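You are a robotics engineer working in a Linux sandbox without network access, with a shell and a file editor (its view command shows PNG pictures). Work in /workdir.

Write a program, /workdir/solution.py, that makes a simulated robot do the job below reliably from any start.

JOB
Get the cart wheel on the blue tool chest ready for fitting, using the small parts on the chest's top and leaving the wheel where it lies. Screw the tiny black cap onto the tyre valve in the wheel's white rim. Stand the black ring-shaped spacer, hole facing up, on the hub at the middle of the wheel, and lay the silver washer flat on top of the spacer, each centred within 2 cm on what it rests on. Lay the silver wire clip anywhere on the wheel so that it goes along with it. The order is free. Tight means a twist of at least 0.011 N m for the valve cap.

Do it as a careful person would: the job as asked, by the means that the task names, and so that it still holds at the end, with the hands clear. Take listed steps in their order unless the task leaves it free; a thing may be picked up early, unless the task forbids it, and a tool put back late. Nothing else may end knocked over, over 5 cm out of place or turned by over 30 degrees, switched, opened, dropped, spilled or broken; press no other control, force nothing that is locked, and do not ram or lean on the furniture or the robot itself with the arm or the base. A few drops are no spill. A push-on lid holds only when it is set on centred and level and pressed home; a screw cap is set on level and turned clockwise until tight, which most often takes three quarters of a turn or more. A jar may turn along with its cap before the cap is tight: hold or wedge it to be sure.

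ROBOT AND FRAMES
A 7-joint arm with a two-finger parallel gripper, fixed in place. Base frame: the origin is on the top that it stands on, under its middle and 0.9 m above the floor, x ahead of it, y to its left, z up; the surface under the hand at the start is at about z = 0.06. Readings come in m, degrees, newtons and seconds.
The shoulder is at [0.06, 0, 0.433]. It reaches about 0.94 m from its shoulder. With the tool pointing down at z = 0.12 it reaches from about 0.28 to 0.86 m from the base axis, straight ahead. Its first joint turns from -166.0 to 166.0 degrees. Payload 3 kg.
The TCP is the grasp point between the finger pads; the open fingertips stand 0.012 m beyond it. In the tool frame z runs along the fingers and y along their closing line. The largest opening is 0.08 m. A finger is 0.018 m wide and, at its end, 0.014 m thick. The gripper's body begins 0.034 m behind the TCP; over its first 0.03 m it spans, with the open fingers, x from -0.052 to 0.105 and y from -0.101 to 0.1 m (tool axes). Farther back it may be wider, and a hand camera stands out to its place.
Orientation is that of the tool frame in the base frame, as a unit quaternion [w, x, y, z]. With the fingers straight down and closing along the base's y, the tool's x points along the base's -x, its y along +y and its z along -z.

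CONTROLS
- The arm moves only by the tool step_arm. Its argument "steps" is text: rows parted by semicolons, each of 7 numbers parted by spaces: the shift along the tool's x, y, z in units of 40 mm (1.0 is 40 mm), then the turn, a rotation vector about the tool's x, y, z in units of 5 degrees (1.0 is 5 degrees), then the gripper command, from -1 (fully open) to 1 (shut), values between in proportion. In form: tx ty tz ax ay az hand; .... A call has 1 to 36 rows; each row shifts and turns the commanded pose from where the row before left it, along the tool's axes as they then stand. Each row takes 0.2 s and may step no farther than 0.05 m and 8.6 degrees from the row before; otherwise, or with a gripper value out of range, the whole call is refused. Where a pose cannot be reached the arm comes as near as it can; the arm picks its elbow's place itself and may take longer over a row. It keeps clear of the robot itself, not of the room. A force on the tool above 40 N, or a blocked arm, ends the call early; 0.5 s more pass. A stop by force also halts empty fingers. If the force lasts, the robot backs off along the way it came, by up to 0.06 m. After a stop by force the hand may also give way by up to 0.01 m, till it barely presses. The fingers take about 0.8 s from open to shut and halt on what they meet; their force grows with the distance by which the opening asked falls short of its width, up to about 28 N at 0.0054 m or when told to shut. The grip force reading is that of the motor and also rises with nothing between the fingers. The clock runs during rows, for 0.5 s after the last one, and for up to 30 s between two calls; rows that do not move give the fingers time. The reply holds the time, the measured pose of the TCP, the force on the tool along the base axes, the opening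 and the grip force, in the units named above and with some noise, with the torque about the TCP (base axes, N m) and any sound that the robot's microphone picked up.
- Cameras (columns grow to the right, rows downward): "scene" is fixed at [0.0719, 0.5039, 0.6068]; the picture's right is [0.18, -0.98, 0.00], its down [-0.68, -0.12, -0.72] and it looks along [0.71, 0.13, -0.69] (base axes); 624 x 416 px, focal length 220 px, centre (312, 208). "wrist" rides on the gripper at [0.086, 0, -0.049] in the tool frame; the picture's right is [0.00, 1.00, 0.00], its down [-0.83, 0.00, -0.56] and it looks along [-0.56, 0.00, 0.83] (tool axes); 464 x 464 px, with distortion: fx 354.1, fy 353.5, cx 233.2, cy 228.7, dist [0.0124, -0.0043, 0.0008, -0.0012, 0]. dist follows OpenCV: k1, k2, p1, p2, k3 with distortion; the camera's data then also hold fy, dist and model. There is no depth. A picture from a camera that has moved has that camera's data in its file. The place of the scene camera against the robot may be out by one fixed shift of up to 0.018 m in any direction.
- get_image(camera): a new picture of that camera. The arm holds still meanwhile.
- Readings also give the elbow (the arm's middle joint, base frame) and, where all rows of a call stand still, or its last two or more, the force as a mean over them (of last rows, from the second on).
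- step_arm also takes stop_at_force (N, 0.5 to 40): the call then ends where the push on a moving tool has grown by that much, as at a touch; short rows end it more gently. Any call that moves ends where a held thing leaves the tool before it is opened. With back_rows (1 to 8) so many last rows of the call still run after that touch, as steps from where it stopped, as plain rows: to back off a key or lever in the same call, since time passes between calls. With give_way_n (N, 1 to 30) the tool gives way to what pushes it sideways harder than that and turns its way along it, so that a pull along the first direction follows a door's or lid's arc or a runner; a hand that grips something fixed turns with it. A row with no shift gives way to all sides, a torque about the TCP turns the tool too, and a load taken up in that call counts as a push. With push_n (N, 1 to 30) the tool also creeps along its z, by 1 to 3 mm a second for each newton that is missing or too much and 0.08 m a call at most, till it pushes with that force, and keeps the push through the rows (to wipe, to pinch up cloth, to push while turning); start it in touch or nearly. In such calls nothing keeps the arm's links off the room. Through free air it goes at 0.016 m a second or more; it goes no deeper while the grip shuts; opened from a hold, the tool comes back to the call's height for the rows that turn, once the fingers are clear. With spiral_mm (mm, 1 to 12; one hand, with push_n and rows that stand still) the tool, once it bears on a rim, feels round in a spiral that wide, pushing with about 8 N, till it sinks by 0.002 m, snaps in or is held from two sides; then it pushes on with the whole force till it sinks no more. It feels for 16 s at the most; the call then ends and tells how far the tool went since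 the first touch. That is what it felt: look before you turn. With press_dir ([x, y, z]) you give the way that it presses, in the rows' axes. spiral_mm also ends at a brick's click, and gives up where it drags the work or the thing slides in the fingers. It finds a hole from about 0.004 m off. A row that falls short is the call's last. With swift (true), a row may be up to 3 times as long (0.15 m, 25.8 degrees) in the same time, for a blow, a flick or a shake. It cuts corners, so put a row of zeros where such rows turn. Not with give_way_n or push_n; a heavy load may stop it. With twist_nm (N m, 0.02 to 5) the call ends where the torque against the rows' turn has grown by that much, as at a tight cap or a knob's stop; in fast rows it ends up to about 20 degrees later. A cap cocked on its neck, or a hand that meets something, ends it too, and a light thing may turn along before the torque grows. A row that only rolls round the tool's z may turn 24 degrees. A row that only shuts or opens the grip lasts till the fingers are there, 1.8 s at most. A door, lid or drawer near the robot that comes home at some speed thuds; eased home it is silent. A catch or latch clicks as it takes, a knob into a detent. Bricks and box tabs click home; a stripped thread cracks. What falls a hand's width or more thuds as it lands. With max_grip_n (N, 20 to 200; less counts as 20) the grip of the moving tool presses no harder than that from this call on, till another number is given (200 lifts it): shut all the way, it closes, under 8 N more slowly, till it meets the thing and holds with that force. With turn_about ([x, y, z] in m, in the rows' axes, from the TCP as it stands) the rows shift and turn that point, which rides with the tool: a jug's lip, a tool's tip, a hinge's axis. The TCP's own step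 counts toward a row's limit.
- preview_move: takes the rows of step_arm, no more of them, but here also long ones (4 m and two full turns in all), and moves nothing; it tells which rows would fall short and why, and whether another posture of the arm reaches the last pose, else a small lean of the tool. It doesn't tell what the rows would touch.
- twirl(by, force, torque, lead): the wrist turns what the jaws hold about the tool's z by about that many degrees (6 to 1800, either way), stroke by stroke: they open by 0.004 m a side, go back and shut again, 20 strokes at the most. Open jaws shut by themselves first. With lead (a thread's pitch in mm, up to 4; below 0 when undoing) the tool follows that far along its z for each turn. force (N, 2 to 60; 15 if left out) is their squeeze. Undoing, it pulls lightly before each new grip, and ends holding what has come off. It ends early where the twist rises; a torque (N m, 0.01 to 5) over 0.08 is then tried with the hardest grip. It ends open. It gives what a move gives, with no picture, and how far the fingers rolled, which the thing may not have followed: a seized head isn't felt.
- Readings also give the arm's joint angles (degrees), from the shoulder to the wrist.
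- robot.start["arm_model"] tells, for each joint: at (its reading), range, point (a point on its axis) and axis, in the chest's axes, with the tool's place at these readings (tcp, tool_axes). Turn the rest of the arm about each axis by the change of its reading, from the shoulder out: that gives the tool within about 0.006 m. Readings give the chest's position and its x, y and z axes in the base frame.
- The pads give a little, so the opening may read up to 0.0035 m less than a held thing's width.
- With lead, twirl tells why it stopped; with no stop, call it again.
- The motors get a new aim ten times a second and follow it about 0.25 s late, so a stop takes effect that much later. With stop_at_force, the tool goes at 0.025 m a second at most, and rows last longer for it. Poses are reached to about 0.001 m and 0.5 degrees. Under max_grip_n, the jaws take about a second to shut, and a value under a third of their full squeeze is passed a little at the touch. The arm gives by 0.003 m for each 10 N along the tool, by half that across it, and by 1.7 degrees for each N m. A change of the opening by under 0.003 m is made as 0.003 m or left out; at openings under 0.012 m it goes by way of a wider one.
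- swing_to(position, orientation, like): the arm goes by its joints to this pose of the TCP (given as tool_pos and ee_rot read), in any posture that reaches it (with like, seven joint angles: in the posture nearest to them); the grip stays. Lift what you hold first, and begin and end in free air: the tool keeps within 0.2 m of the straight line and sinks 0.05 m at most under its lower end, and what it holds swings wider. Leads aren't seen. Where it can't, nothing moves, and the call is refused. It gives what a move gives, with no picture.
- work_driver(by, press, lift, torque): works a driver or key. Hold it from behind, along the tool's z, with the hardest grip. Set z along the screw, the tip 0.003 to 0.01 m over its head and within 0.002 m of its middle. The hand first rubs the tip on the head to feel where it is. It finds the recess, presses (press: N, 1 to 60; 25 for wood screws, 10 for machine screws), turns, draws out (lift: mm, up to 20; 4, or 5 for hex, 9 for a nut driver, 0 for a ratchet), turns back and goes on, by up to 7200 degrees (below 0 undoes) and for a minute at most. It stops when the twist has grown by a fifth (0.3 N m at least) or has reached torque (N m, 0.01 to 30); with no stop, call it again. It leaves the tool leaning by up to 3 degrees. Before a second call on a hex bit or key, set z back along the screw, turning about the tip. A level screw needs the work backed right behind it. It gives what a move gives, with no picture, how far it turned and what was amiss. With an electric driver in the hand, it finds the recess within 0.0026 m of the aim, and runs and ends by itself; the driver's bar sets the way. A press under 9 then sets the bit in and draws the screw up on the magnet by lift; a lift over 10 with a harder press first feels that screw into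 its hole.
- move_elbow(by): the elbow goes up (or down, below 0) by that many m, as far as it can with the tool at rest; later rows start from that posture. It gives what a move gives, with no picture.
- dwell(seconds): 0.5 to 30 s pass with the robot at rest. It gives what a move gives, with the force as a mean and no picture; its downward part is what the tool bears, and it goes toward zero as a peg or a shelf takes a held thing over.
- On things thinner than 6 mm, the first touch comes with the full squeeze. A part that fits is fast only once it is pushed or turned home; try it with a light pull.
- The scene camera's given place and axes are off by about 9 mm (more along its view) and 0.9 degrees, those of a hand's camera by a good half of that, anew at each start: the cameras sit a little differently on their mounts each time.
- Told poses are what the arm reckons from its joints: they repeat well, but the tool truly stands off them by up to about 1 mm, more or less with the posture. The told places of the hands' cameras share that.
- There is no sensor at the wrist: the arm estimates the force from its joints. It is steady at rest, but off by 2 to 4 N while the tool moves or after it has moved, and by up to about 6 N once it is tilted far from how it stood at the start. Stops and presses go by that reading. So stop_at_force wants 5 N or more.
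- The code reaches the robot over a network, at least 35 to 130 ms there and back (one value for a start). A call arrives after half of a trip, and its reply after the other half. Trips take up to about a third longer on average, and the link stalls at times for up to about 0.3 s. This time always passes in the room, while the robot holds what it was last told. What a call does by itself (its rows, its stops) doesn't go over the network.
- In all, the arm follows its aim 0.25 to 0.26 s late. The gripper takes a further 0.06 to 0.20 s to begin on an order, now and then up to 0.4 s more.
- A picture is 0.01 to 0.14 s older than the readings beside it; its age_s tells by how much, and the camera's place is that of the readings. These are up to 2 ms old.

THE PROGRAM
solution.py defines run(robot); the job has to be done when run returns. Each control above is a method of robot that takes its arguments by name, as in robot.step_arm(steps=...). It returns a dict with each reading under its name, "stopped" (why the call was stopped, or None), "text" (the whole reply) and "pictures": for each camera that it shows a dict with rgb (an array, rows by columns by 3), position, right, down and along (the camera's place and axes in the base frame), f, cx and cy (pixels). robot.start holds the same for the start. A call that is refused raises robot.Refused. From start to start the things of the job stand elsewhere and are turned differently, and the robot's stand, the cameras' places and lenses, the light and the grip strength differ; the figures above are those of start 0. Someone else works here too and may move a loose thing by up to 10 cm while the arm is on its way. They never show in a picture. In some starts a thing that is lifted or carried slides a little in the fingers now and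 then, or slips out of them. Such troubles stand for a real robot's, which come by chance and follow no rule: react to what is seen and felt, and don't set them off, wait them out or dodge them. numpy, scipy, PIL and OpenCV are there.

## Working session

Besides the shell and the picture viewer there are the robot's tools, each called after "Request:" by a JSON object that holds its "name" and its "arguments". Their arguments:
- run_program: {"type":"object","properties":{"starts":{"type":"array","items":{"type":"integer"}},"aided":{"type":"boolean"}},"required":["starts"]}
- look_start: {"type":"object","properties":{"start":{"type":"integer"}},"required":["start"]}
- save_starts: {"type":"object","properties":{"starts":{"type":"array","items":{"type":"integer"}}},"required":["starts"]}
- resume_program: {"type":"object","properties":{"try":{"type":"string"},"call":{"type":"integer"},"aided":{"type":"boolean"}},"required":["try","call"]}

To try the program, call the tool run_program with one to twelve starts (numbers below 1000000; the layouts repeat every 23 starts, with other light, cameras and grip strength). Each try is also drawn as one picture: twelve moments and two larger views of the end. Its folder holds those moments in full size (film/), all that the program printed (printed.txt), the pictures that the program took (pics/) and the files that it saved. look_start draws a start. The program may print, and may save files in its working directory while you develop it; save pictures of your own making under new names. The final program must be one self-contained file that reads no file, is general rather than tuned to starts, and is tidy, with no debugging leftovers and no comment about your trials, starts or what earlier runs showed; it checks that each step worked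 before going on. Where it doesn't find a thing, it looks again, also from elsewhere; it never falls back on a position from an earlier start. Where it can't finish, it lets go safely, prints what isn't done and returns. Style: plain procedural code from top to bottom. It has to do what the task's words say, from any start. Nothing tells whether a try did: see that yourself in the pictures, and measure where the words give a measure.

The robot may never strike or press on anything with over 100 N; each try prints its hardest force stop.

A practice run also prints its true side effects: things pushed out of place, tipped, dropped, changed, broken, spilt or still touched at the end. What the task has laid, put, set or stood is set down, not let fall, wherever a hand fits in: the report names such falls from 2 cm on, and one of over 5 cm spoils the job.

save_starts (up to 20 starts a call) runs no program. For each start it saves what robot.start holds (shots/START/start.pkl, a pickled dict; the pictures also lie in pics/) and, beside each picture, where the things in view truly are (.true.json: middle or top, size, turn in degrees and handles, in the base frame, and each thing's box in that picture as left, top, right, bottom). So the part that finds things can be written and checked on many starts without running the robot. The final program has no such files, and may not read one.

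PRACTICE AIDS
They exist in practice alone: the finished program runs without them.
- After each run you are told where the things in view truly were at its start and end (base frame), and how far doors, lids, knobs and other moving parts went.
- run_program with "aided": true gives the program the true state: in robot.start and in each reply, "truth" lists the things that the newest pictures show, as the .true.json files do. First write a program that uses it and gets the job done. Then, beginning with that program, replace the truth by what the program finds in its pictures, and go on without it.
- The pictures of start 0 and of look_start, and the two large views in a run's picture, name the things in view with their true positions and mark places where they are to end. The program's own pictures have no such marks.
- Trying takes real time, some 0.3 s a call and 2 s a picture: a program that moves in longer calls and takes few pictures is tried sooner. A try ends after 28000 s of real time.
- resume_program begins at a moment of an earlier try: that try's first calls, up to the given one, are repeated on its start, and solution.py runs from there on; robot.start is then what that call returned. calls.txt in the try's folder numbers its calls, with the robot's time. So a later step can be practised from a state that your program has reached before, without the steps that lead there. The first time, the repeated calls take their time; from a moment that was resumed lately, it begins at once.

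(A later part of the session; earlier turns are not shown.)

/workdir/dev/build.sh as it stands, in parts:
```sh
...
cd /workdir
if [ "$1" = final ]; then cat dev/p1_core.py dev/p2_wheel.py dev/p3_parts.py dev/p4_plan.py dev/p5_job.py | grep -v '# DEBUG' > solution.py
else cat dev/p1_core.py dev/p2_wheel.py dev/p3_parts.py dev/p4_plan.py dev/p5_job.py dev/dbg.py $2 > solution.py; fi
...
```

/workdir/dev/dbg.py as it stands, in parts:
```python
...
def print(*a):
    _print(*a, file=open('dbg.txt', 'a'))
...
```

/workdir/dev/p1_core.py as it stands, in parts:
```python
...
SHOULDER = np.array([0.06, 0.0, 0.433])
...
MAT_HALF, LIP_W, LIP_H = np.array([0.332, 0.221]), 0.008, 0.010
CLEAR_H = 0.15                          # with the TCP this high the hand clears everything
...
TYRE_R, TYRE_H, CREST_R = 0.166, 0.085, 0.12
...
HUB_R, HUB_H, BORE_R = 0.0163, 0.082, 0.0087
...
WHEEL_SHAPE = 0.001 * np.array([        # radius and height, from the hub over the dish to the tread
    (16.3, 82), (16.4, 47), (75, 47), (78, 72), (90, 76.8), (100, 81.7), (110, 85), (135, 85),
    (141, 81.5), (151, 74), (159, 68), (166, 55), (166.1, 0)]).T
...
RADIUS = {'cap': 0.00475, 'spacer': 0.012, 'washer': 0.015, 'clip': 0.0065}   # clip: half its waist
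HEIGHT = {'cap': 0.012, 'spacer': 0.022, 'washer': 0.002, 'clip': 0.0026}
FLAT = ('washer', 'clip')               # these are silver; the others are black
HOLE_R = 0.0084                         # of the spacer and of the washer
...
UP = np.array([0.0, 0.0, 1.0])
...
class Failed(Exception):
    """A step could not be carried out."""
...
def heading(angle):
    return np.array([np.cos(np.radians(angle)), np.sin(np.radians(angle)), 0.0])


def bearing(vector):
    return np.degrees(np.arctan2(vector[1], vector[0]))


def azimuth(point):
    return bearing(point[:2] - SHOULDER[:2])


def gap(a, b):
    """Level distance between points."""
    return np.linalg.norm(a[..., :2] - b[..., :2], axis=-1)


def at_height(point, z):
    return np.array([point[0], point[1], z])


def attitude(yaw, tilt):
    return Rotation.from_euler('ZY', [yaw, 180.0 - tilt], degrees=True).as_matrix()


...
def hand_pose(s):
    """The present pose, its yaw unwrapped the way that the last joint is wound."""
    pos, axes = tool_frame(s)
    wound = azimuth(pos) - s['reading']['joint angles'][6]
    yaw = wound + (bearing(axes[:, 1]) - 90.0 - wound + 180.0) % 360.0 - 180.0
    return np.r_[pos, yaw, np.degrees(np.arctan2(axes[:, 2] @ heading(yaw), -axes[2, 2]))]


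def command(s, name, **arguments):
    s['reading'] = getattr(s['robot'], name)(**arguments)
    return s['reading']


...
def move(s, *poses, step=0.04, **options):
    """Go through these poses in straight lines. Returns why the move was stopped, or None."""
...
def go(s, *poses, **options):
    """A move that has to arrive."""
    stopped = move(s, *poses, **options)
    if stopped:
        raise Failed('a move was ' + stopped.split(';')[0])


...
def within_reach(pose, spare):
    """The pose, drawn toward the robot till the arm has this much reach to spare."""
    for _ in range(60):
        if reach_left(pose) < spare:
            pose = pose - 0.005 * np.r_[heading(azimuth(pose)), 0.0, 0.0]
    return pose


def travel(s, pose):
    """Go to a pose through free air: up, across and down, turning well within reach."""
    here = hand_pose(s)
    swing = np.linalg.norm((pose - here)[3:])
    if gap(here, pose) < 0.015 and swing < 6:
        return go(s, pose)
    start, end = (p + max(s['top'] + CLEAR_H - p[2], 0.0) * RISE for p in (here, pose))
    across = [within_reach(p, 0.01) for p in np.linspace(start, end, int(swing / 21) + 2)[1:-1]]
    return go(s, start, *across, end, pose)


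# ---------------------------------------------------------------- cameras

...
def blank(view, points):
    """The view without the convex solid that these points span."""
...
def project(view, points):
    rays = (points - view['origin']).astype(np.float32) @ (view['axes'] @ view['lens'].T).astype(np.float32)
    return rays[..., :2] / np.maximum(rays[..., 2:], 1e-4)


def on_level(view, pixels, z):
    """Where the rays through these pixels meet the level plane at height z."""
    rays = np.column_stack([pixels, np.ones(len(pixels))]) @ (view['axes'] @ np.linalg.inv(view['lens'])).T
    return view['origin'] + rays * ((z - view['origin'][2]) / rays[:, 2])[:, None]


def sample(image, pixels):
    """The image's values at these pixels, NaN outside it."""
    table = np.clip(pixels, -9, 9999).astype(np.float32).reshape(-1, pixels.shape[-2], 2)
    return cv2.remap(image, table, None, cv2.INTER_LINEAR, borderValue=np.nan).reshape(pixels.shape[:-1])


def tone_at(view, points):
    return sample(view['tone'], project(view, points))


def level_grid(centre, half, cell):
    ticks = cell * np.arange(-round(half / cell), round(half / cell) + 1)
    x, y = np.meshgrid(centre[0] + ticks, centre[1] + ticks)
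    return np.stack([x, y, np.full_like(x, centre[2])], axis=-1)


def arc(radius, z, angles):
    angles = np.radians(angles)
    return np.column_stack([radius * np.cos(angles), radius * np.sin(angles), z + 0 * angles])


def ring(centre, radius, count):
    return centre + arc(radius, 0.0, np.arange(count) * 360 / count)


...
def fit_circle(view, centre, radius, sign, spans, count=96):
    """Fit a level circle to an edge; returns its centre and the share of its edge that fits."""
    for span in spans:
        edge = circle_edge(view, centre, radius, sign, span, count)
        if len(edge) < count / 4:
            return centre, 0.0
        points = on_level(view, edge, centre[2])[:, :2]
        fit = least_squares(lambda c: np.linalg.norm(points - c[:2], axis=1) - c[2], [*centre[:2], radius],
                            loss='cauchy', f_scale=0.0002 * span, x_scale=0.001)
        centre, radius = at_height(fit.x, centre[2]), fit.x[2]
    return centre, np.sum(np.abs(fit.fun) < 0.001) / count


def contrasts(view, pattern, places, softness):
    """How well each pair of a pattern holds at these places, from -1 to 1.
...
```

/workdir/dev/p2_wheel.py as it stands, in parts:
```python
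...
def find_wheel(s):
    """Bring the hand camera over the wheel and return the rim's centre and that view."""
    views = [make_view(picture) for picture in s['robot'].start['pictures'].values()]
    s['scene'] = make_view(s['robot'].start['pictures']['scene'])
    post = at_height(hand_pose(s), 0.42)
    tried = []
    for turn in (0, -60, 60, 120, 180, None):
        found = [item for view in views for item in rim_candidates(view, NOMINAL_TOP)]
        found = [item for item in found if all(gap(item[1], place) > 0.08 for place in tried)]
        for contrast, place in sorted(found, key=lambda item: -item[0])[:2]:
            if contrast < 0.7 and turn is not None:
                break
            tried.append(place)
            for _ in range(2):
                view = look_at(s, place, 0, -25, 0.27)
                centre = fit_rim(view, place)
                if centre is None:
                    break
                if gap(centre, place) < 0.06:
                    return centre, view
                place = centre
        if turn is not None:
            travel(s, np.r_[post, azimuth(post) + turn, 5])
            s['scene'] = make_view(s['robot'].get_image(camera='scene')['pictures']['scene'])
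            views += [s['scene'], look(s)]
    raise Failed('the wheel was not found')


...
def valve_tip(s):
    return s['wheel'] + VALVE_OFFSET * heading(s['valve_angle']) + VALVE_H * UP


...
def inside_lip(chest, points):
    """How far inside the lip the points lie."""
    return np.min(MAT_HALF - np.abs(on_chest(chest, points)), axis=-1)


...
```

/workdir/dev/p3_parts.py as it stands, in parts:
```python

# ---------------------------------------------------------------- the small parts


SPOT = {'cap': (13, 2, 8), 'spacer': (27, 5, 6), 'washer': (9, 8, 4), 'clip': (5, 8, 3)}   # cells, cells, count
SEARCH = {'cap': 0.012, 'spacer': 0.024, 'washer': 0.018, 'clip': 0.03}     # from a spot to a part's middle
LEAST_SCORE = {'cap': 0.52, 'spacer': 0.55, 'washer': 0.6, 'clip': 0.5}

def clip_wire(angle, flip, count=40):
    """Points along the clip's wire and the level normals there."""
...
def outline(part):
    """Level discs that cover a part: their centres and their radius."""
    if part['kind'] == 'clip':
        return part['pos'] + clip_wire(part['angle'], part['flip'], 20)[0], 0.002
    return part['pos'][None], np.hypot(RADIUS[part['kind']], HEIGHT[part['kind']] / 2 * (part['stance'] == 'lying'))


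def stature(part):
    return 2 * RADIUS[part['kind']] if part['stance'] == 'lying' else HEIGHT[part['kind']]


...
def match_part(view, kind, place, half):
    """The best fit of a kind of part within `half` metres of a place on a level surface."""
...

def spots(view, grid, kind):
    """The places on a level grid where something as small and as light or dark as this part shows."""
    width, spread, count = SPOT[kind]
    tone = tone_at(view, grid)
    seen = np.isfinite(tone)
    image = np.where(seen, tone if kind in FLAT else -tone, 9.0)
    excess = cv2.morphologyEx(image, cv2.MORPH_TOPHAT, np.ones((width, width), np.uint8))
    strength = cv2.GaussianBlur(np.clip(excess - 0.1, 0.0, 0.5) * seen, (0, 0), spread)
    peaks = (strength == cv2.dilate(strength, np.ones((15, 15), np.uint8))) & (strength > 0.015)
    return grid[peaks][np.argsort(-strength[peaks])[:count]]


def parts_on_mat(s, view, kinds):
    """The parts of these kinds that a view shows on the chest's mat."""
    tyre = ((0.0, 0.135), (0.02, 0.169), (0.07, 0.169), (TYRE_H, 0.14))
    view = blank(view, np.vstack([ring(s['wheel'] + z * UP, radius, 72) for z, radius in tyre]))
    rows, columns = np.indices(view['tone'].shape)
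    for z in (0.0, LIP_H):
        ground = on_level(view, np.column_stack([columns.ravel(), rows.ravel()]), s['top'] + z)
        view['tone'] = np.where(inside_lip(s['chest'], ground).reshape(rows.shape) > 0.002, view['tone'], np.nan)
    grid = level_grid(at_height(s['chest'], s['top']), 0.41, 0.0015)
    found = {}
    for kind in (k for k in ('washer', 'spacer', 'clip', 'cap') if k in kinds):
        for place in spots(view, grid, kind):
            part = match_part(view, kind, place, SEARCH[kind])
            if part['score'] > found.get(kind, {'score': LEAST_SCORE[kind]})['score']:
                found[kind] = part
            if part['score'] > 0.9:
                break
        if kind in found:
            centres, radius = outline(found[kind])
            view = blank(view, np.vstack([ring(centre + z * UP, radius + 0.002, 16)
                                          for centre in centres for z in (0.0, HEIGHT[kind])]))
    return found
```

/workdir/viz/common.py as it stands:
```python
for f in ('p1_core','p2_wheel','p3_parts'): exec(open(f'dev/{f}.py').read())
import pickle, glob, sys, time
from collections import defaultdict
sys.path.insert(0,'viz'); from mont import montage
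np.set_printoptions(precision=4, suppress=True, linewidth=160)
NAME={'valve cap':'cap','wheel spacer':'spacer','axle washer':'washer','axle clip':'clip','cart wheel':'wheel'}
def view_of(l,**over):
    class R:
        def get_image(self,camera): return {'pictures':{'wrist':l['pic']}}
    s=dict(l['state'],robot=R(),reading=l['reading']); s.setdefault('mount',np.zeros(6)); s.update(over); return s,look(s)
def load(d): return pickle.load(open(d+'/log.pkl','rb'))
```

View /workdir/viz/m.png

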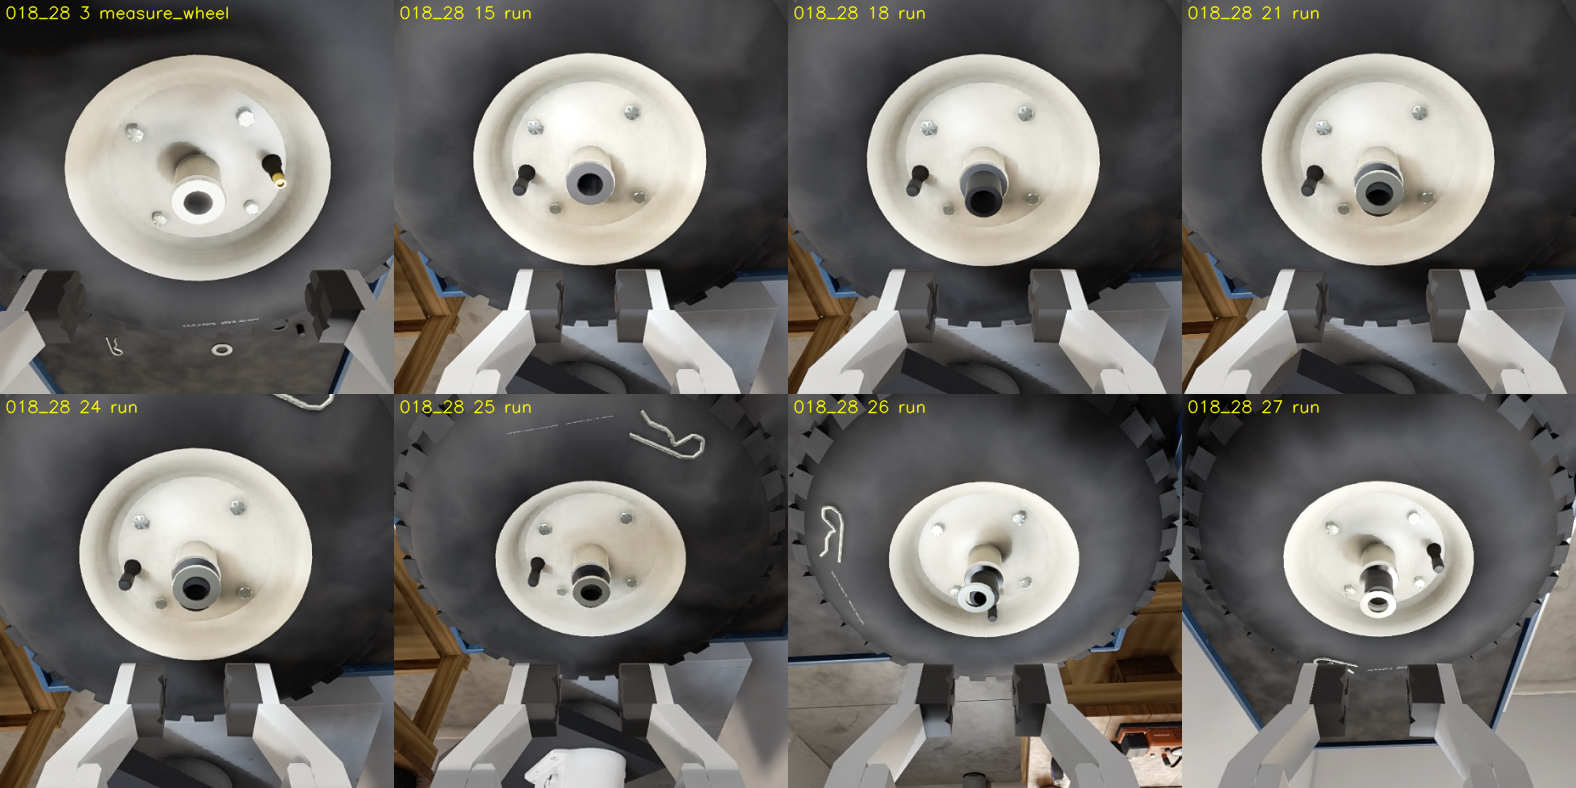

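```bash
cd /workdir && cp -r dev dev_old3 && python - <<'E'
src=open('dev/p3_parts.py').read()
head=src[:src.index('def parts_on_mat')]
head=head.replace('\n\n# ---------------------------------------------------------------- the small parts\n\n\n','\n\n# ---------------------------------------------------------------- upright parts on the mat\n\n')
head=head.replace('\n# ---------------------------------------------------------------- the small parts\n\n\n','\n# ---------------------------------------------------------------- upright parts on the mat\n\n')
tail='''def without_wheel(s, view):
    tyre = ((0.0, 0.135), (0.025, 0.168), (0.07, 0.168), (TYRE_H, 0.14))
    return blank(view, np.vstack([ring(s['wheel'] + z * UP, radius, 72) for z, radius in tyre]))


def without_part(view, part):
    centres, radius = outline(part)
    return blank(view, np.vstack([ring(centre + z * UP, radius + 0.002, 16)
                                  for centre in centres for z in (0.0, stature(part))]))


def mat_only(s, view):
    """The view with nothing left in it but the mat and what lies on it, and a grid over the mat."""
    view = without_wheel(s, view)
    rows, columns = np.indices(view['tone'].shape)
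    for z in (0.0, LIP_H):
        ground = on_level(view, np.column_stack([columns.ravel(), rows.ravel()]), s['top'] + z)
        view['tone'] = np.where(inside_lip(s['chest'], ground).reshape(rows.shape) > 0.002, view['tone'], np.nan)
    return view, level_grid(at_height(s['chest'], s['top']), 0.41, 0.0015)


def parts_on_mat(s, view, kinds):
    """The parts of these kinds that a view shows upright on the chest's mat."""
    view, grid = mat_only(s, view)
    found = {}
    for kind in (k for k in ('washer', 'spacer', 'clip', 'cap') if k in kinds):
        for place in spots(view, grid, kind):
            part = match_part(view, kind, place, SEARCH[kind])
            if part['score'] > found.get(kind, {'score': LEAST_SCORE[kind]})['score']:
                found[kind] = part
            if part['score'] > 0.9:
                break
        if kind in found:
            view = without_part(view, found[kind])
    return found


# ---------------------------------------------------------------- parts that lie anyhow

def visible_edges(part, eye):
    """Points on the edges that a part shows to an eye, from its pos, and short stretches along them."""
    kind, centre = part['kind'], stature(part) / 2 * UP
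    if kind == 'clip':
        wire, normal = clip_wire(part['angle'], part['flip'], 30)
        aside = normal * HEIGHT[kind] / 2
        return centre + np.vstack([wire - aside, wire + aside]), np.cross(np.vstack([aside, aside]), UP)
    sight = eye - part['pos'] - centre
    axis = heading(part['angle']) if part['stance'] == 'lying' else UP
    end = axis * HEIGHT[kind] / 2 * (1 if axis @ sight > 0 else -1)
    side = np.cross(axis, sight) / (np.linalg.norm(np.cross(axis, sight)) + 1e-9)
    turns = np.radians(np.arange(7.5, 360, 15))[:, None]
    spokes = np.cos(turns) * side + np.sin(turns) * np.cross(side, axis)
    chords = np.cross(spokes, axis) * np.radians(15)
    edges = [(end + RADIUS[kind] * spokes, RADIUS[kind] * chords)]
    if kind != 'cap' and abs(axis @ sight) > 0.3 * np.linalg.norm(sight):
        edges.append((end + HOLE_R * spokes, HOLE_R * chords))
    facing = spokes @ sight > RADIUS[kind]
    if kind != 'washer' and facing.any():
        edges.append((RADIUS[kind] * spokes[facing] - end, RADIUS[kind] * chords[facing]))
        steps = np.linspace(-5 / 6, 5 / 6, 6)[:, None] * end
        edges += [(steps + way * RADIUS[kind] * side, np.tile(end / 3, (6, 1))) for way in (-1, 1)]
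        if part['stance'] == 'lying':
            # The shine on its back runs along it.
            edges += [(steps + RADIUS[kind] * spoke, np.tile(end / 18, (6, 1))) for spoke in spokes[facing][1::2]]
    points, stretches = (np.vstack(column) for column in zip(*edges))
    return centre + points, stretches


def grain(view):
    """The sharp edges in a view, as vectors at twice their angle, near 1 in length where they are clear."""
    level = np.sqrt(np.exp(view['tone']))
    slopes = np.dstack([cv2.Sobel(level, cv2.CV_32F, 0, 1), cv2.Sobel(level, cv2.CV_32F, 1, 0)])
    seen = np.isfinite(slopes).all(axis=2)
    slopes = np.nan_to_num(slopes)
    down, right = np.moveaxis(slopes - cv2.GaussianBlur(slopes, (0, 0), 3), 2, 0) * seen
    power = down ** 2 + right ** 2
    noise = 3 * np.median(power[seen]) if seen.any() else 1.0
    scale = power + noise + 0.1 * cv2.GaussianBlur(power, (0, 0), 6) + 1e-6
    return np.dstack([down ** 2 - right ** 2, -2 * down * right]) / scale[..., None]


def alignment(view, field, part, places):
    """How well a view's edges follow those of a part at these places, and the share of them that is in sight."""
    points, stretches = visible_edges(part, view['origin'])
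    runs = (project(view, part['pos'] + points + stretches) - project(view, part['pos'] + points)) @ [1, 1j]
    length = np.abs(runs) + 1e-6
    wanted = runs ** 2 / length / length.sum()
    pixels = project(view, places[:, None] + points)
    seen = cv2.remap(field, pixels, None, cv2.INTER_LINEAR)
    return (seen[..., 0] @ wanted.real + seen[..., 1] @ wanted.imag,
            np.isfinite(sample(view['tone'], pixels)) @ length / length.sum())


def stances(kind, place):
    """The ways that a part can rest at a place, the upright one first."""
    part = {'kind': kind, 'pos': place, 'stance': 'upright', 'angle': 0.0, 'flip': 1}
    if kind == 'clip':
        return [dict(part, angle=angle, flip=flip) for angle in range(0, 360, 10) for flip in (-1, 1)]
    return [part] + [dict(part, stance='lying', angle=angle) for angle in range(0, 180, 15) if kind != 'washer']


def match_edges(views, trials, half):
    """The one of these trial parts that best fits the edges in the views, moved by up to `half` metres."""
    fields = [grain(view) for view in views]
    pixels = [np.linalg.norm(view['origin'] - trials[0]['pos']) / view['lens'][0, 0] for view in views]
    for blur, span, cell, turn, keep in ((0.001, half, 0.0015, 5, 3), (0.0005, 0.0015, 0.0005, 2, 1),
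                                         (0.0003, 0.0005, 0.00025, 0, 1)):
        soft = [cv2.GaussianBlur(field, (0, 0), max(blur / pixel, 0.5)) for field, pixel in zip(fields, pixels)]
        fits = []
        for trial in trials:
            places = level_grid(trial['pos'], span, cell).reshape(-1, 3)
            total, sight = np.sum([alignment(view, field, trial, places) for view, field in zip(views, soft)], axis=0)
            score = total / np.maximum(sight, 1.5)
            fits.append(dict(trial, pos=places[score.argmax()], score=float(score.max())))
        fits = sorted(fits, key=lambda fit: -fit['score'])[:keep]
        trials = [dict(fit, angle=fit['angle'] + k * turn) for fit in fits for k in (-1, 0, 1)]
    return fits[0]


def hollow_on_top(views, cap):
    """How much darker the middle of a standing cap's top is than its edge."""
    pattern = [ring(HEIGHT['cap'] * UP, radius, 16) for radius in (0.004, 0.0015)]
    held = np.concatenate([contrasts(view, pattern, cap['pos'], 0.3) for view in views])
    return held.sum() / max(np.count_nonzero(held), 1)


def peaks_on(grid, strength, least):
    """The places on a grid where a strength peaks above this least value, the strongest first."""
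    peaks = (strength == cv2.dilate(strength, np.ones((17, 17), np.uint8))) & (strength > least)
    return grid[peaks][np.argsort(-strength[peaks])]


def oddities(s, view, kind):
    """The places where a view shows something on the mat that is not one of the other parts."""
    view, grid = mat_only(s, view)
    for part in s['parts'].values():
        view = without_part(view, part)
    field = cv2.GaussianBlur(grain(view), (0, 0), 1.5)
    edges = np.nan_to_num(sample(np.linalg.norm(field, axis=2), project(view, grid + HEIGHT[kind] / 2 * UP)))
    strength = cv2.GaussianBlur(edges, (0, 0), SPOT[kind][1] + 1)
    return [(strength[tuple(np.argwhere((grid == p).all(axis=2))[0])], p) for p in peaks_on(grid, strength, 0.05)[:8]]
'''
open('dev/p3_parts.py','w').write(head+tail)
E
cat > viz/tq.py <<'E'
exec(open('viz/common.py').read())
import warnings; warnings.simplefilter('ignore')
G=pickle.load(open('viz/groups.pkl','rb'))
for g in G:
    if g['kind']!='cap' or 45<g['tilt']<135: continue
    V=[view_of(l)[1] for l in g['logs']]; s=g['logs'][0]['state']; z=g['centre'][2]-.006-s['top']
    pos=at_height(g['centre'],s['top']+(0 if z<.01 else .047))
    if z<.01: V=[without_wheel(s,v) for v in V]
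    m=match_edges(V,stances('cap',pos),.012); print(g['name'],g['tilt'],m['stance'],'%.2f %.2f'%(m['score'],hollow_on_top(V,m)),end=' | ')
print()
seen=set()
for d in sorted(glob.glob('runs/020_*')):
    L=load(d)
    for j,l in enumerate(L):
        if l['tag']!='seek': continue
        s,v=view_of(l)
        T={NAME[t['name']]:t for t in l['truth'] if NAME.get(t['name']) in RADIUS}
        for kind,t in T.items():
            c=np.array(t['centre']); key=(d,kind,*c.round(3))
            if kind in FLAT or t['tilt']<40 or c[2]>s['top']+.02 or key in seen: continue
            seen.add(key)
            s['parts']={k:p for k,p in s['parts'].items() if k!=kind}
            O=oddities(s,v,kind)
            out=[]
            for st,p in O[:5]:
                near=[k for k,u in T.items() if gap(np.array(u['centre']),p)<(.03 if k!='cap' else .015)]
                m=match_edges([mat_only(s,v)[0]]*2,stances(kind,p),SEARCH[kind])
                out.append('%s%.2f/%.2f'%('*%.0f '%(1000*gap(c,p)) if kind in near else near[0][:2] if near else '',st,m['score']))
            print(d[9:],j,kind,t['tilt'],'r%.3f'%gap(c,s['wheel']),' '.join(out))
E
time python viz/tq.py
```

```text
019_31:17 180 upright 0.64 0.99 | 019_31:31 180 upright 0.56 1.00 | 019_37:17 180 upright 0.52 0.99 | 020_25:28 180 upright 0.49 1.00 | 020_25:54 0 upright 0.44 0.28 | 020_25:59 0 upright 0.40 0.18 | 020_25:64 0 upright 0.40 -0.41 | 020_28:13 180 upright 0.66 1.00 | 020_28:23 0 upright 0.53 -0.51 | 020_28:29 0 upright 0.54 0.18 | 020_28:34 0 upright 0.61 -0.56 | 020_31:18 0 upright 0.61 -0.55 | 020_35:18 180 upright 0.11 0.00 | 020_37:18 180 upright 0.54 1.00 | 020_37:28 0 upright 0.52 -0.53 | 020_37:44 180 upright 0.57 1.00 | 020_37:59 0 upright 0.50 -0.61 | 020_43:40 180 upright 0.64 1.00 | 020_43:61 180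 upright 0.67 1.00 | 020_43:76 0 upright 0.61 -0.61 | 020_45:18 0 upright 0.59 -0.56 | 020_45:24 0 upright 0.55 -0.04 | 020_45:29 0 upright 0.56 -0.50 | 
start25 17 cap 90 r0.212 *11 0.16/0.19 0.13/0.12 0.13/0.15 0.13/0.13 0.13/0.17
start25 22 cap 90 r0.244 *1 0.41/0.40 0.16/0.14 0.14/0.19 0.13/0.14 0.13/0.15
start25 27 cap 180 r0.305 *3 0.37/0.59 0.18/0.19 0.17/0.22 0.16/0.18 0.15/0.13
start25 69 spacer 90 r0.212 *5 0.32/0.47 0.11/0.10 0.10/0.09 0.10/0.11 0.10/0.11
start25 74 spacer 90 r0.223 *1 0.32/0.53 0.12/0.14 0.12/0.14 0.11/0.13 0.10/0.10
start25 79 spacer 180 r0.257 *4 0.42/0.76 0.12/0.12 0.11/0.12 0.11/0.13 0.11/0.09
start28 12 cap 180 r0.219 *1 0.44/0.67 sp0.29/0.45 0.23/0.21 0.21/0.21 0.19/0.21
start28 17 cap 90 r0.293 *1 0.44/0.44 0.26/0.20 0.26/0.20 0.24/0.29 0.23/0.20
start28 39 spacer 90 r0.264 *3 0.48/0.66 0.16/0.15 0.14/0.16 0.14/0.14 0.12/0.12
start28 44 spacer 90 r0.282 *3 0.43/0.64 0.16/0.17 0.16/0.13 0.15/0.14 0.15/0.13
start31 12 cap 90 r0.311 *3 0.38/0.49 0.22/0.15 0.19/0.18 0.16/0.19 0.16/0.19
start31 29 spacer 90 r0.343 0.15/0.13 0.14/0.13 0.12/0.29 0.12/0.11 0.12/0.11
start33 13 cap 90 r0.177 *1 0.36/0.46 sp0.14/0.19 0.12/0.12 0.12/0.12 0.12/0.16
start35 17 cap 180 r0.156 0.18/0.21 0.17/0.20 0.16/0.18 sp0.15/0.21 0.15/0.18
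start35 45 spacer 180 r0.185 *2 0.48/0.75 0.12/0.13 0.11/0.11 0.11/0.12 0.11/0.22
start35 56 spacer 90 r0.289 *2 0.42/0.67 0.15/0.19 0.13/0.14 0.12/0.09 0.11/0.19
start37 12 cap 90 r0.247 *2 0.37/0.33 0.14/0.14 0.14/0.16 0.13/0.13 0.12/0.12
start37 17 cap 180 r0.297 *1 0.38/0.65 0.16/0.19 0.15/0.19 0.15/0.15 0.15/0.16
start37 22 cap 90 r0.292 *3 0.40/0.43 sp0.18/0.23 0.16/0.14 0.16/0.14 0.15/0.14
start37 38 cap 90 r0.284 *1 0.39/0.38 0.17/0.17 0.16/0.17 0.16/0.17 0.15/0.15
start37 43 cap 180 r0.288 *2 0.39/0.69 0.18/0.18 0.16/0.16 0.16/0.15 sp0.15/0.26
start37 48 cap 90 r0.288 *3 0.38/0.42 sp0.18/0.23 0.17/0.15 0.16/0.16 0.15/0.15
start37 53 cap 90 r0.297 *2 0.42/0.47 0.17/0.17 0.16/0.16 0.15/0.18 0.15/0.15
start37 64 spacer 180 r0.201 *1 0.37/0.72 0.11/0.13 0.10/0.22 0.10/0.10 0.10/0.20
start43 14 cap 90 r0.345 *8 0.39/0.42 0.21/0.18 0.20/0.20 0.19/0.18 0.18/0.19
start43 19 cap 90 r0.319 *2 0.42/0.50 0.26/0.24 sp0.26/0.43 0.24/0.22 0.23/0.26
start43 29 cap 90 r0.318 *1 0.40/0.54 sp0.31/0.41 0.28/0.30 0.26/0.21 0.22/0.18
start43 34 cap 90 r0.318 *3 0.42/0.54 sp0.25/0.46 0.25/0.23 0.23/0.16 0.19/0.18
start43 39 cap 180 r0.327 *3 0.45/0.78 sp0.32/0.45 0.29/0.27 0.23/0.20 0.21/0.17
start43 44 cap 90 r0.299 *1 0.48/0.46 sp0.34/0.43 0.26/0.26 0.24/0.27 0.24/0.23
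start43 55 cap 90 r0.281 *0 0.43/0.50 sp0.30/0.45 0.23/0.23 0.22/0.21 0.22/0.16
start43 60 cap 180 r0.281 *2 0.44/0.74 sp0.29/0.46 0.23/0.22 0.22/0.14 0.21/0.22
start43 65 cap 90 r0.300 *1 0.53/0.48 sp0.31/0.47 0.27/0.24 0.23/0.17 0.22/0.25
start43 70 cap 90 r0.307 *2 0.54/0.50 sp0.32/0.46 0.26/0.21 0.24/0.29 0.21/0.15
start43 81 spacer 90 r0.332 *15 0.28/0.42 0.16/0.17 0.15/0.17 0.15/0.14 0.15/0.23
start45 12 cap 90 r0.207 *3 0.46/0.46 0.21/0.21 0.21/0.17 0.19/0.23 0.17/0.23
real	0m34.987s
user	0m59.496s
sys	0m1.209s
```

```bash
cd /workdir && python - <<'E'
import re
p=open('dev/p1_core.py').read()
old=p[p.index('def travel(s, pose):'):p.index('# ---------------------------------------------------------------- cameras')]
new='''def straighten(s):
    """Swing the arm into its plain posture, the elbow in the upright plane through shoulder and hand."""
    here = hand_pose(s)
    move(s, at_level(here, max(here[2], s['top'] + CLEAR_H + 0.06)))
    if hand_pose(s)[2] < s['top'] + CLEAR_H:
        raise Failed('the hand is stuck')
    away = azimuth(here)
    turn = np.clip(here[3] - away, -90, 180)
    x, y, z, w = Rotation.from_matrix(attitude(away + turn, 0.0)).as_quat()
    command(s, 'swing_to', position=list(at_height(SHOULDER + 0.55 * heading(away), s['top'] + 0.24)),
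            orientation=[w, x, y, z], like=[away, 14, 0, 117, 0, 49, -turn])
    s['aim'] = None


def travel(s, pose):
    """Go to a pose through free air: up, across and down, turning well within reach."""
    if gap(hand_pose(s), pose) < 0.015 and np.linalg.norm((pose - hand_pose(s))[3:]) < 6:
        return go(s, pose)
    if abs(s['reading']['joint angles'][2]) > 35:
        straighten(s)
    start, end = (at_level(p, max(p[2], s['top'] + CLEAR_H)) for p in (hand_pose(s), pose))
    count = int(np.linalg.norm((end - start)[3:]) / 21) + 2
    return go(s, start, *(within_reach(p, 0.01) for p in np.linspace(start, end, count)[1:-1]), end, pose)


'''
p=p.replace(old,new)
p=p.replace('''def at_height(point, z):
    return np.array([point[0], point[1], z])
''','''def at_height(point, z):
    """A point or a pose, moved to this height."""
    return np.r_[point[:2], z, point[3:]]
''').replace('at_level(','at_height(')
p=p.replace("centre, radius = at_height(fit.x, centre[2]), fit.x[2]","centre, radius = at_height(fit.x, centre[2]), fit.x[2]")
open('dev/p1_core.py','w').write(p)
p=open('dev/p2_wheel.py').read()
p=p.replace("post = at_height(hand_pose(s), 0.42)","post = at_height(hand_pose(s)[:3], 0.42)")
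open('dev/p2_wheel.py','w').write(p)
p=open('dev/p3_parts.py').read()
p=p[:p.index("    return [(strength[tuple")]+'''    return peaks_on(grid, strength, 0.2)[:3]


def changes(s):
    """The places on the wheel that look different now from when a step was last found done."""
    grid = level_grid(s['wheel'], 0.16, 0.001)
    grid[..., 2] += np.interp(gap(grid, s['wheel']), *WHEEL_SHAPE)
    kernel, total, count = np.ones((3, 3), np.uint8), 0.0, 0.0
    for views in zip(s['before'], s['views']):
        before, now = (tone_at(view, grid + 0.003 * UP) for view in views)
        seen = cv2.erode(np.isfinite(before + now).astype(np.float32), kernel)
        before, now = np.nan_to_num(before), np.nan_to_num(now)
        now = now - cv2.GaussianBlur((now - before) * seen, (0, 0), 12) / (cv2.GaussianBlur(seen, (0, 0), 12) + 1e-6)
        change = np.maximum(now - cv2.dilate(before, kernel), cv2.erode(before, kernel) - now)
        total, count = total + np.clip(change - 0.03, 0.0, 0.2) * seen, count + seen
    strength = cv2.GaussianBlur(total / np.maximum(count, 1.0) * (grid[..., 2] > s['top']), (0, 0), 5)
    print('changes', [(p - s['wheel'], strength[(grid == p).all(axis=2)]) for p in peaks_on(grid, strength, 0.002)[:4]])  # DEBUG
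    return peaks_on(grid, strength, 0.008)[:2]


def brass_shows(s, views):
    """How much yellower than the rim the valve's tip is."""
    excess = []
    for view in views:
        yellow = np.log((view['rgb'][..., 0] + 20) / (view['rgb'][..., 2] + 20))
        side = bearing(view['origin'] - valve_tip(s)) + np.tile([-40, 0, 40], 3)
        tip = valve_tip(s) + arc(0.0037, np.repeat([-0.0045, -0.003, -0.0015], 3), side)
        rim = ring(s['wheel'] + 0.045 * UP, 0.04, 24)
        excess.append(np.mean(sample(yellow, project(view, tip))) - np.median(sample(yellow, project(view, rim))))
    return np.nanmedian(excess)
'''
p=p.replace('''    peaks = (strength == cv2.dilate(strength, np.ones((15, 15), np.uint8))) & (strength > 0.015)
    return grid[peaks][np.argsort(-strength[peaks])[:count]]
''','''    return peaks_on(grid, strength, 0.015)[:count]
''')
i=p.index('def peaks_on'); j=p.index('def oddities'); pk=p[i:j].replace('17, 17','15, 15'); p=p[:i]+p[j:]
p=p.replace('def spots(',pk+'def spots(')
open('dev/p3_parts.py','w').write(p)
E
grep -n "at_height(" dev/p*.py | grep -v p5_job | cut -c1-170
cat > viz/tb.py <<'E'
exec(open('viz/common.py').read())
import warnings; warnings.simplefilter('ignore')
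for d in sorted(glob.glob('runs/01[468]_*')):
    L=load(d); S=[l['state'] for l in L if 'valve_angle' in l['state']]
    if not S: continue
    s=S[0]
    V=[view_of(l,mount=s['mount'])[1] for l in L if l['tag']=='measure_wheel'][1:5]
    W=[view_of(l)[1] for l in L if l['tag']=='run' and 'cap' in l['state'].get('done',[])]
    print(d,np.array([brass_shows(s,[v]) for v in V]).round(2),np.array([brass_shows(s,[v]) for v in W]).round(2),end=' ')
    if d[5:8]=='018' and len(W)>3:
        hub=s['wheel']+HUB_H*UP
        for name,vs in (('bare',V),('end',W[-3:])):
            a=match_edges(vs,stances('spacer',hub)[:1],.015); b=match_edges(vs,stances('washer',hub+.022*UP),.015)
            c=[match_edges(vs,stances('cap',valve_tip(s)+z*UP)[:1],.003)['score'] for z in np.arange(-.009,.001,.001)]
            print('\n   ',name,'spacer %.2f'%a['score'],a['pos']-hub,'washer %.2f'%b['score'],b['pos']-hub,np.round(c,2),end='')
    print()
E
python viz/tb.py
```

```text
dev/p1_core.py:77:def at_height(point, z):
dev/p1_core.py:174:    move(s, at_height(here, max(here[2], s['top'] + CLEAR_H + 0.06)))
dev/p1_core.py:180:    command(s, 'swing_to', position=list(at_height(SHOULDER + 0.55 * heading(away), s['top'] + 0.24)),
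dev/p1_core.py:191:    start, end = (at_height(p, max(p[2], s['top'] + CLEAR_H)) for p in (hand_pose(s), pose))
dev/p1_core.py:309:        centre, radius = at_height(fit.x, centre[2]), fit.x[2]
dev/p1_core.py:328:    return at_height(weight @ places[:, 0] / weight.sum(), centre[2]), float(score.max())
dev/p2_wheel.py:19:    found = [(float(c), at_height(p, top + RIM_H)) for c, p in zip(score[peaks], grid[peaks])]
dev/p2_wheel.py:38:    post = at_height(hand_pose(s)[:3], 0.42)
dev/p3_parts.py:124:    return view, level_grid(at_height(s['chest'], s['top']), 0.41, 0.0015)
dev/p4_plan.py:57:    return axes.T @ at_height(pad[pad[:, 2] - foot < max(touch, lift + 0.001)].mean(axis=0), foot + stature(part) / 2)
dev/p4_plan.py:110:    places = level_grid(at_height(s['chest'], s['top']), 0.4, 0.02).reshape(-1, 3)
runs/014_start23 [0.5  0.72 0.76 0.82] [] 
runs/014_start26 [0.73 0.91 0.86 0.79] [] 
runs/014_start30 [0.9  0.85 0.74 0.46] [] 
runs/014_start31 [0.81 0.8  0.76 0.47] [] 
runs/014_start34 [0.85 0.81 0.73 0.5 ] [] 
runs/014_start35 [0.54 0.71 0.78 0.78] [] 
runs/014_start37 [0.77 0.87 0.88 0.84] [] 
runs/014_start43 [1.02 0.87 0.58 0.78] [] 
runs/014_start45 [0.51 0.74 0.82 0.84] [] 
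runs/016_start25 [0.54 0.76 0.89 0.87] [] 
runs/016_start27 [0.75 0.78 0.84 0.65] [] 
runs/016_start28 [0.54 0.77 0.8  0.78] [] 
runs/016_start30 [0.91 0.84 0.77 0.46] [] 
runs/016_start33 [0.92 0.87 0.77 0.5 ] [] 
runs/016_start34 [0.81 0.8  0.75 0.5 ] [] 
runs/018_start27 [0.75 0.78 0.83 0.63] [ 0.03  0.02 -0.02  0.04   nan   nan   nan   nan  0.01 -0.01  0.06  0.06] 
    bare spacer 0.13 [0.002  0.0033 0.    ] washer 0.19 [0.0167 0.0068 0.022 ] [0.3  0.23 0.17 0.15 0.1  0.1  0.11 0.11 0.1  0.09]
    end spacer 0.54 [ 0.0007 -0.001   0.    ] washer 0.71 [0.0023 0.     0.022 ] [0.46 0.47 0.45 0.39 0.3  0.23 0.2  0.2  0.17 0.15]
runs/018_start28 [0.54 0.77 0.83 0.78] [0.04 0.05 0.05 0.05 0.05 0.06 0.09] 
    bare spacer 0.14 [0.004  0.0035 0.    ] washer 0.24 [0.0125 0.0087 0.022 ] [0.29 0.26 0.21 0.17 0.13 0.12 0.12 0.12 0.12 0.13]
    end spacer 0.51 [0.0035 0.0025 0.    ] washer 0.77 [0.0053 0.0037 0.022 ] [0.47 0.48 0.43 0.39 0.3  0.24 0.2  0.16 0.13 0.14]
runs/018_start30 [0.9  0.83 0.76 0.46] [ 0.06 -0.02   nan   nan   nan   nan   nan] 
    bare spacer 0.17 [0.0145 0.0105 0.    ] washer 0.18 [0.0152 0.0088 0.022 ] [0.29 0.24 0.22 0.19 0.17 0.14 0.11 0.13 0.13 0.13]
    end spacer 0.00 [-0.017 -0.017  0.   ] washer 0.00 [-0.017 -0.017  0.022] [0.08 0.   0.   0.   0.   0.   0.   0.   0.   0.  ]
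runs/018_start34 [0.84 0.79 0.79 0.46] [0.05 0.05 0.06 0.07 0.07 0.12 0.15] 
    bare spacer 0.16 [0.0158 0.0127 0.    ] washer 0.19 [0.013  0.0115 0.022 ] [0.26 0.23 0.19 0.17 0.14 0.13 0.12 0.1  0.1  0.12]
    end spacer 0.49 [ 0.0012 -0.0012  0.    ] washer 0.71 [-0.0002 -0.0002  0.022 ] [0.39 0.42 0.43 0.41 0.33 0.26 0.22 0.18 0.19 0.19]
```

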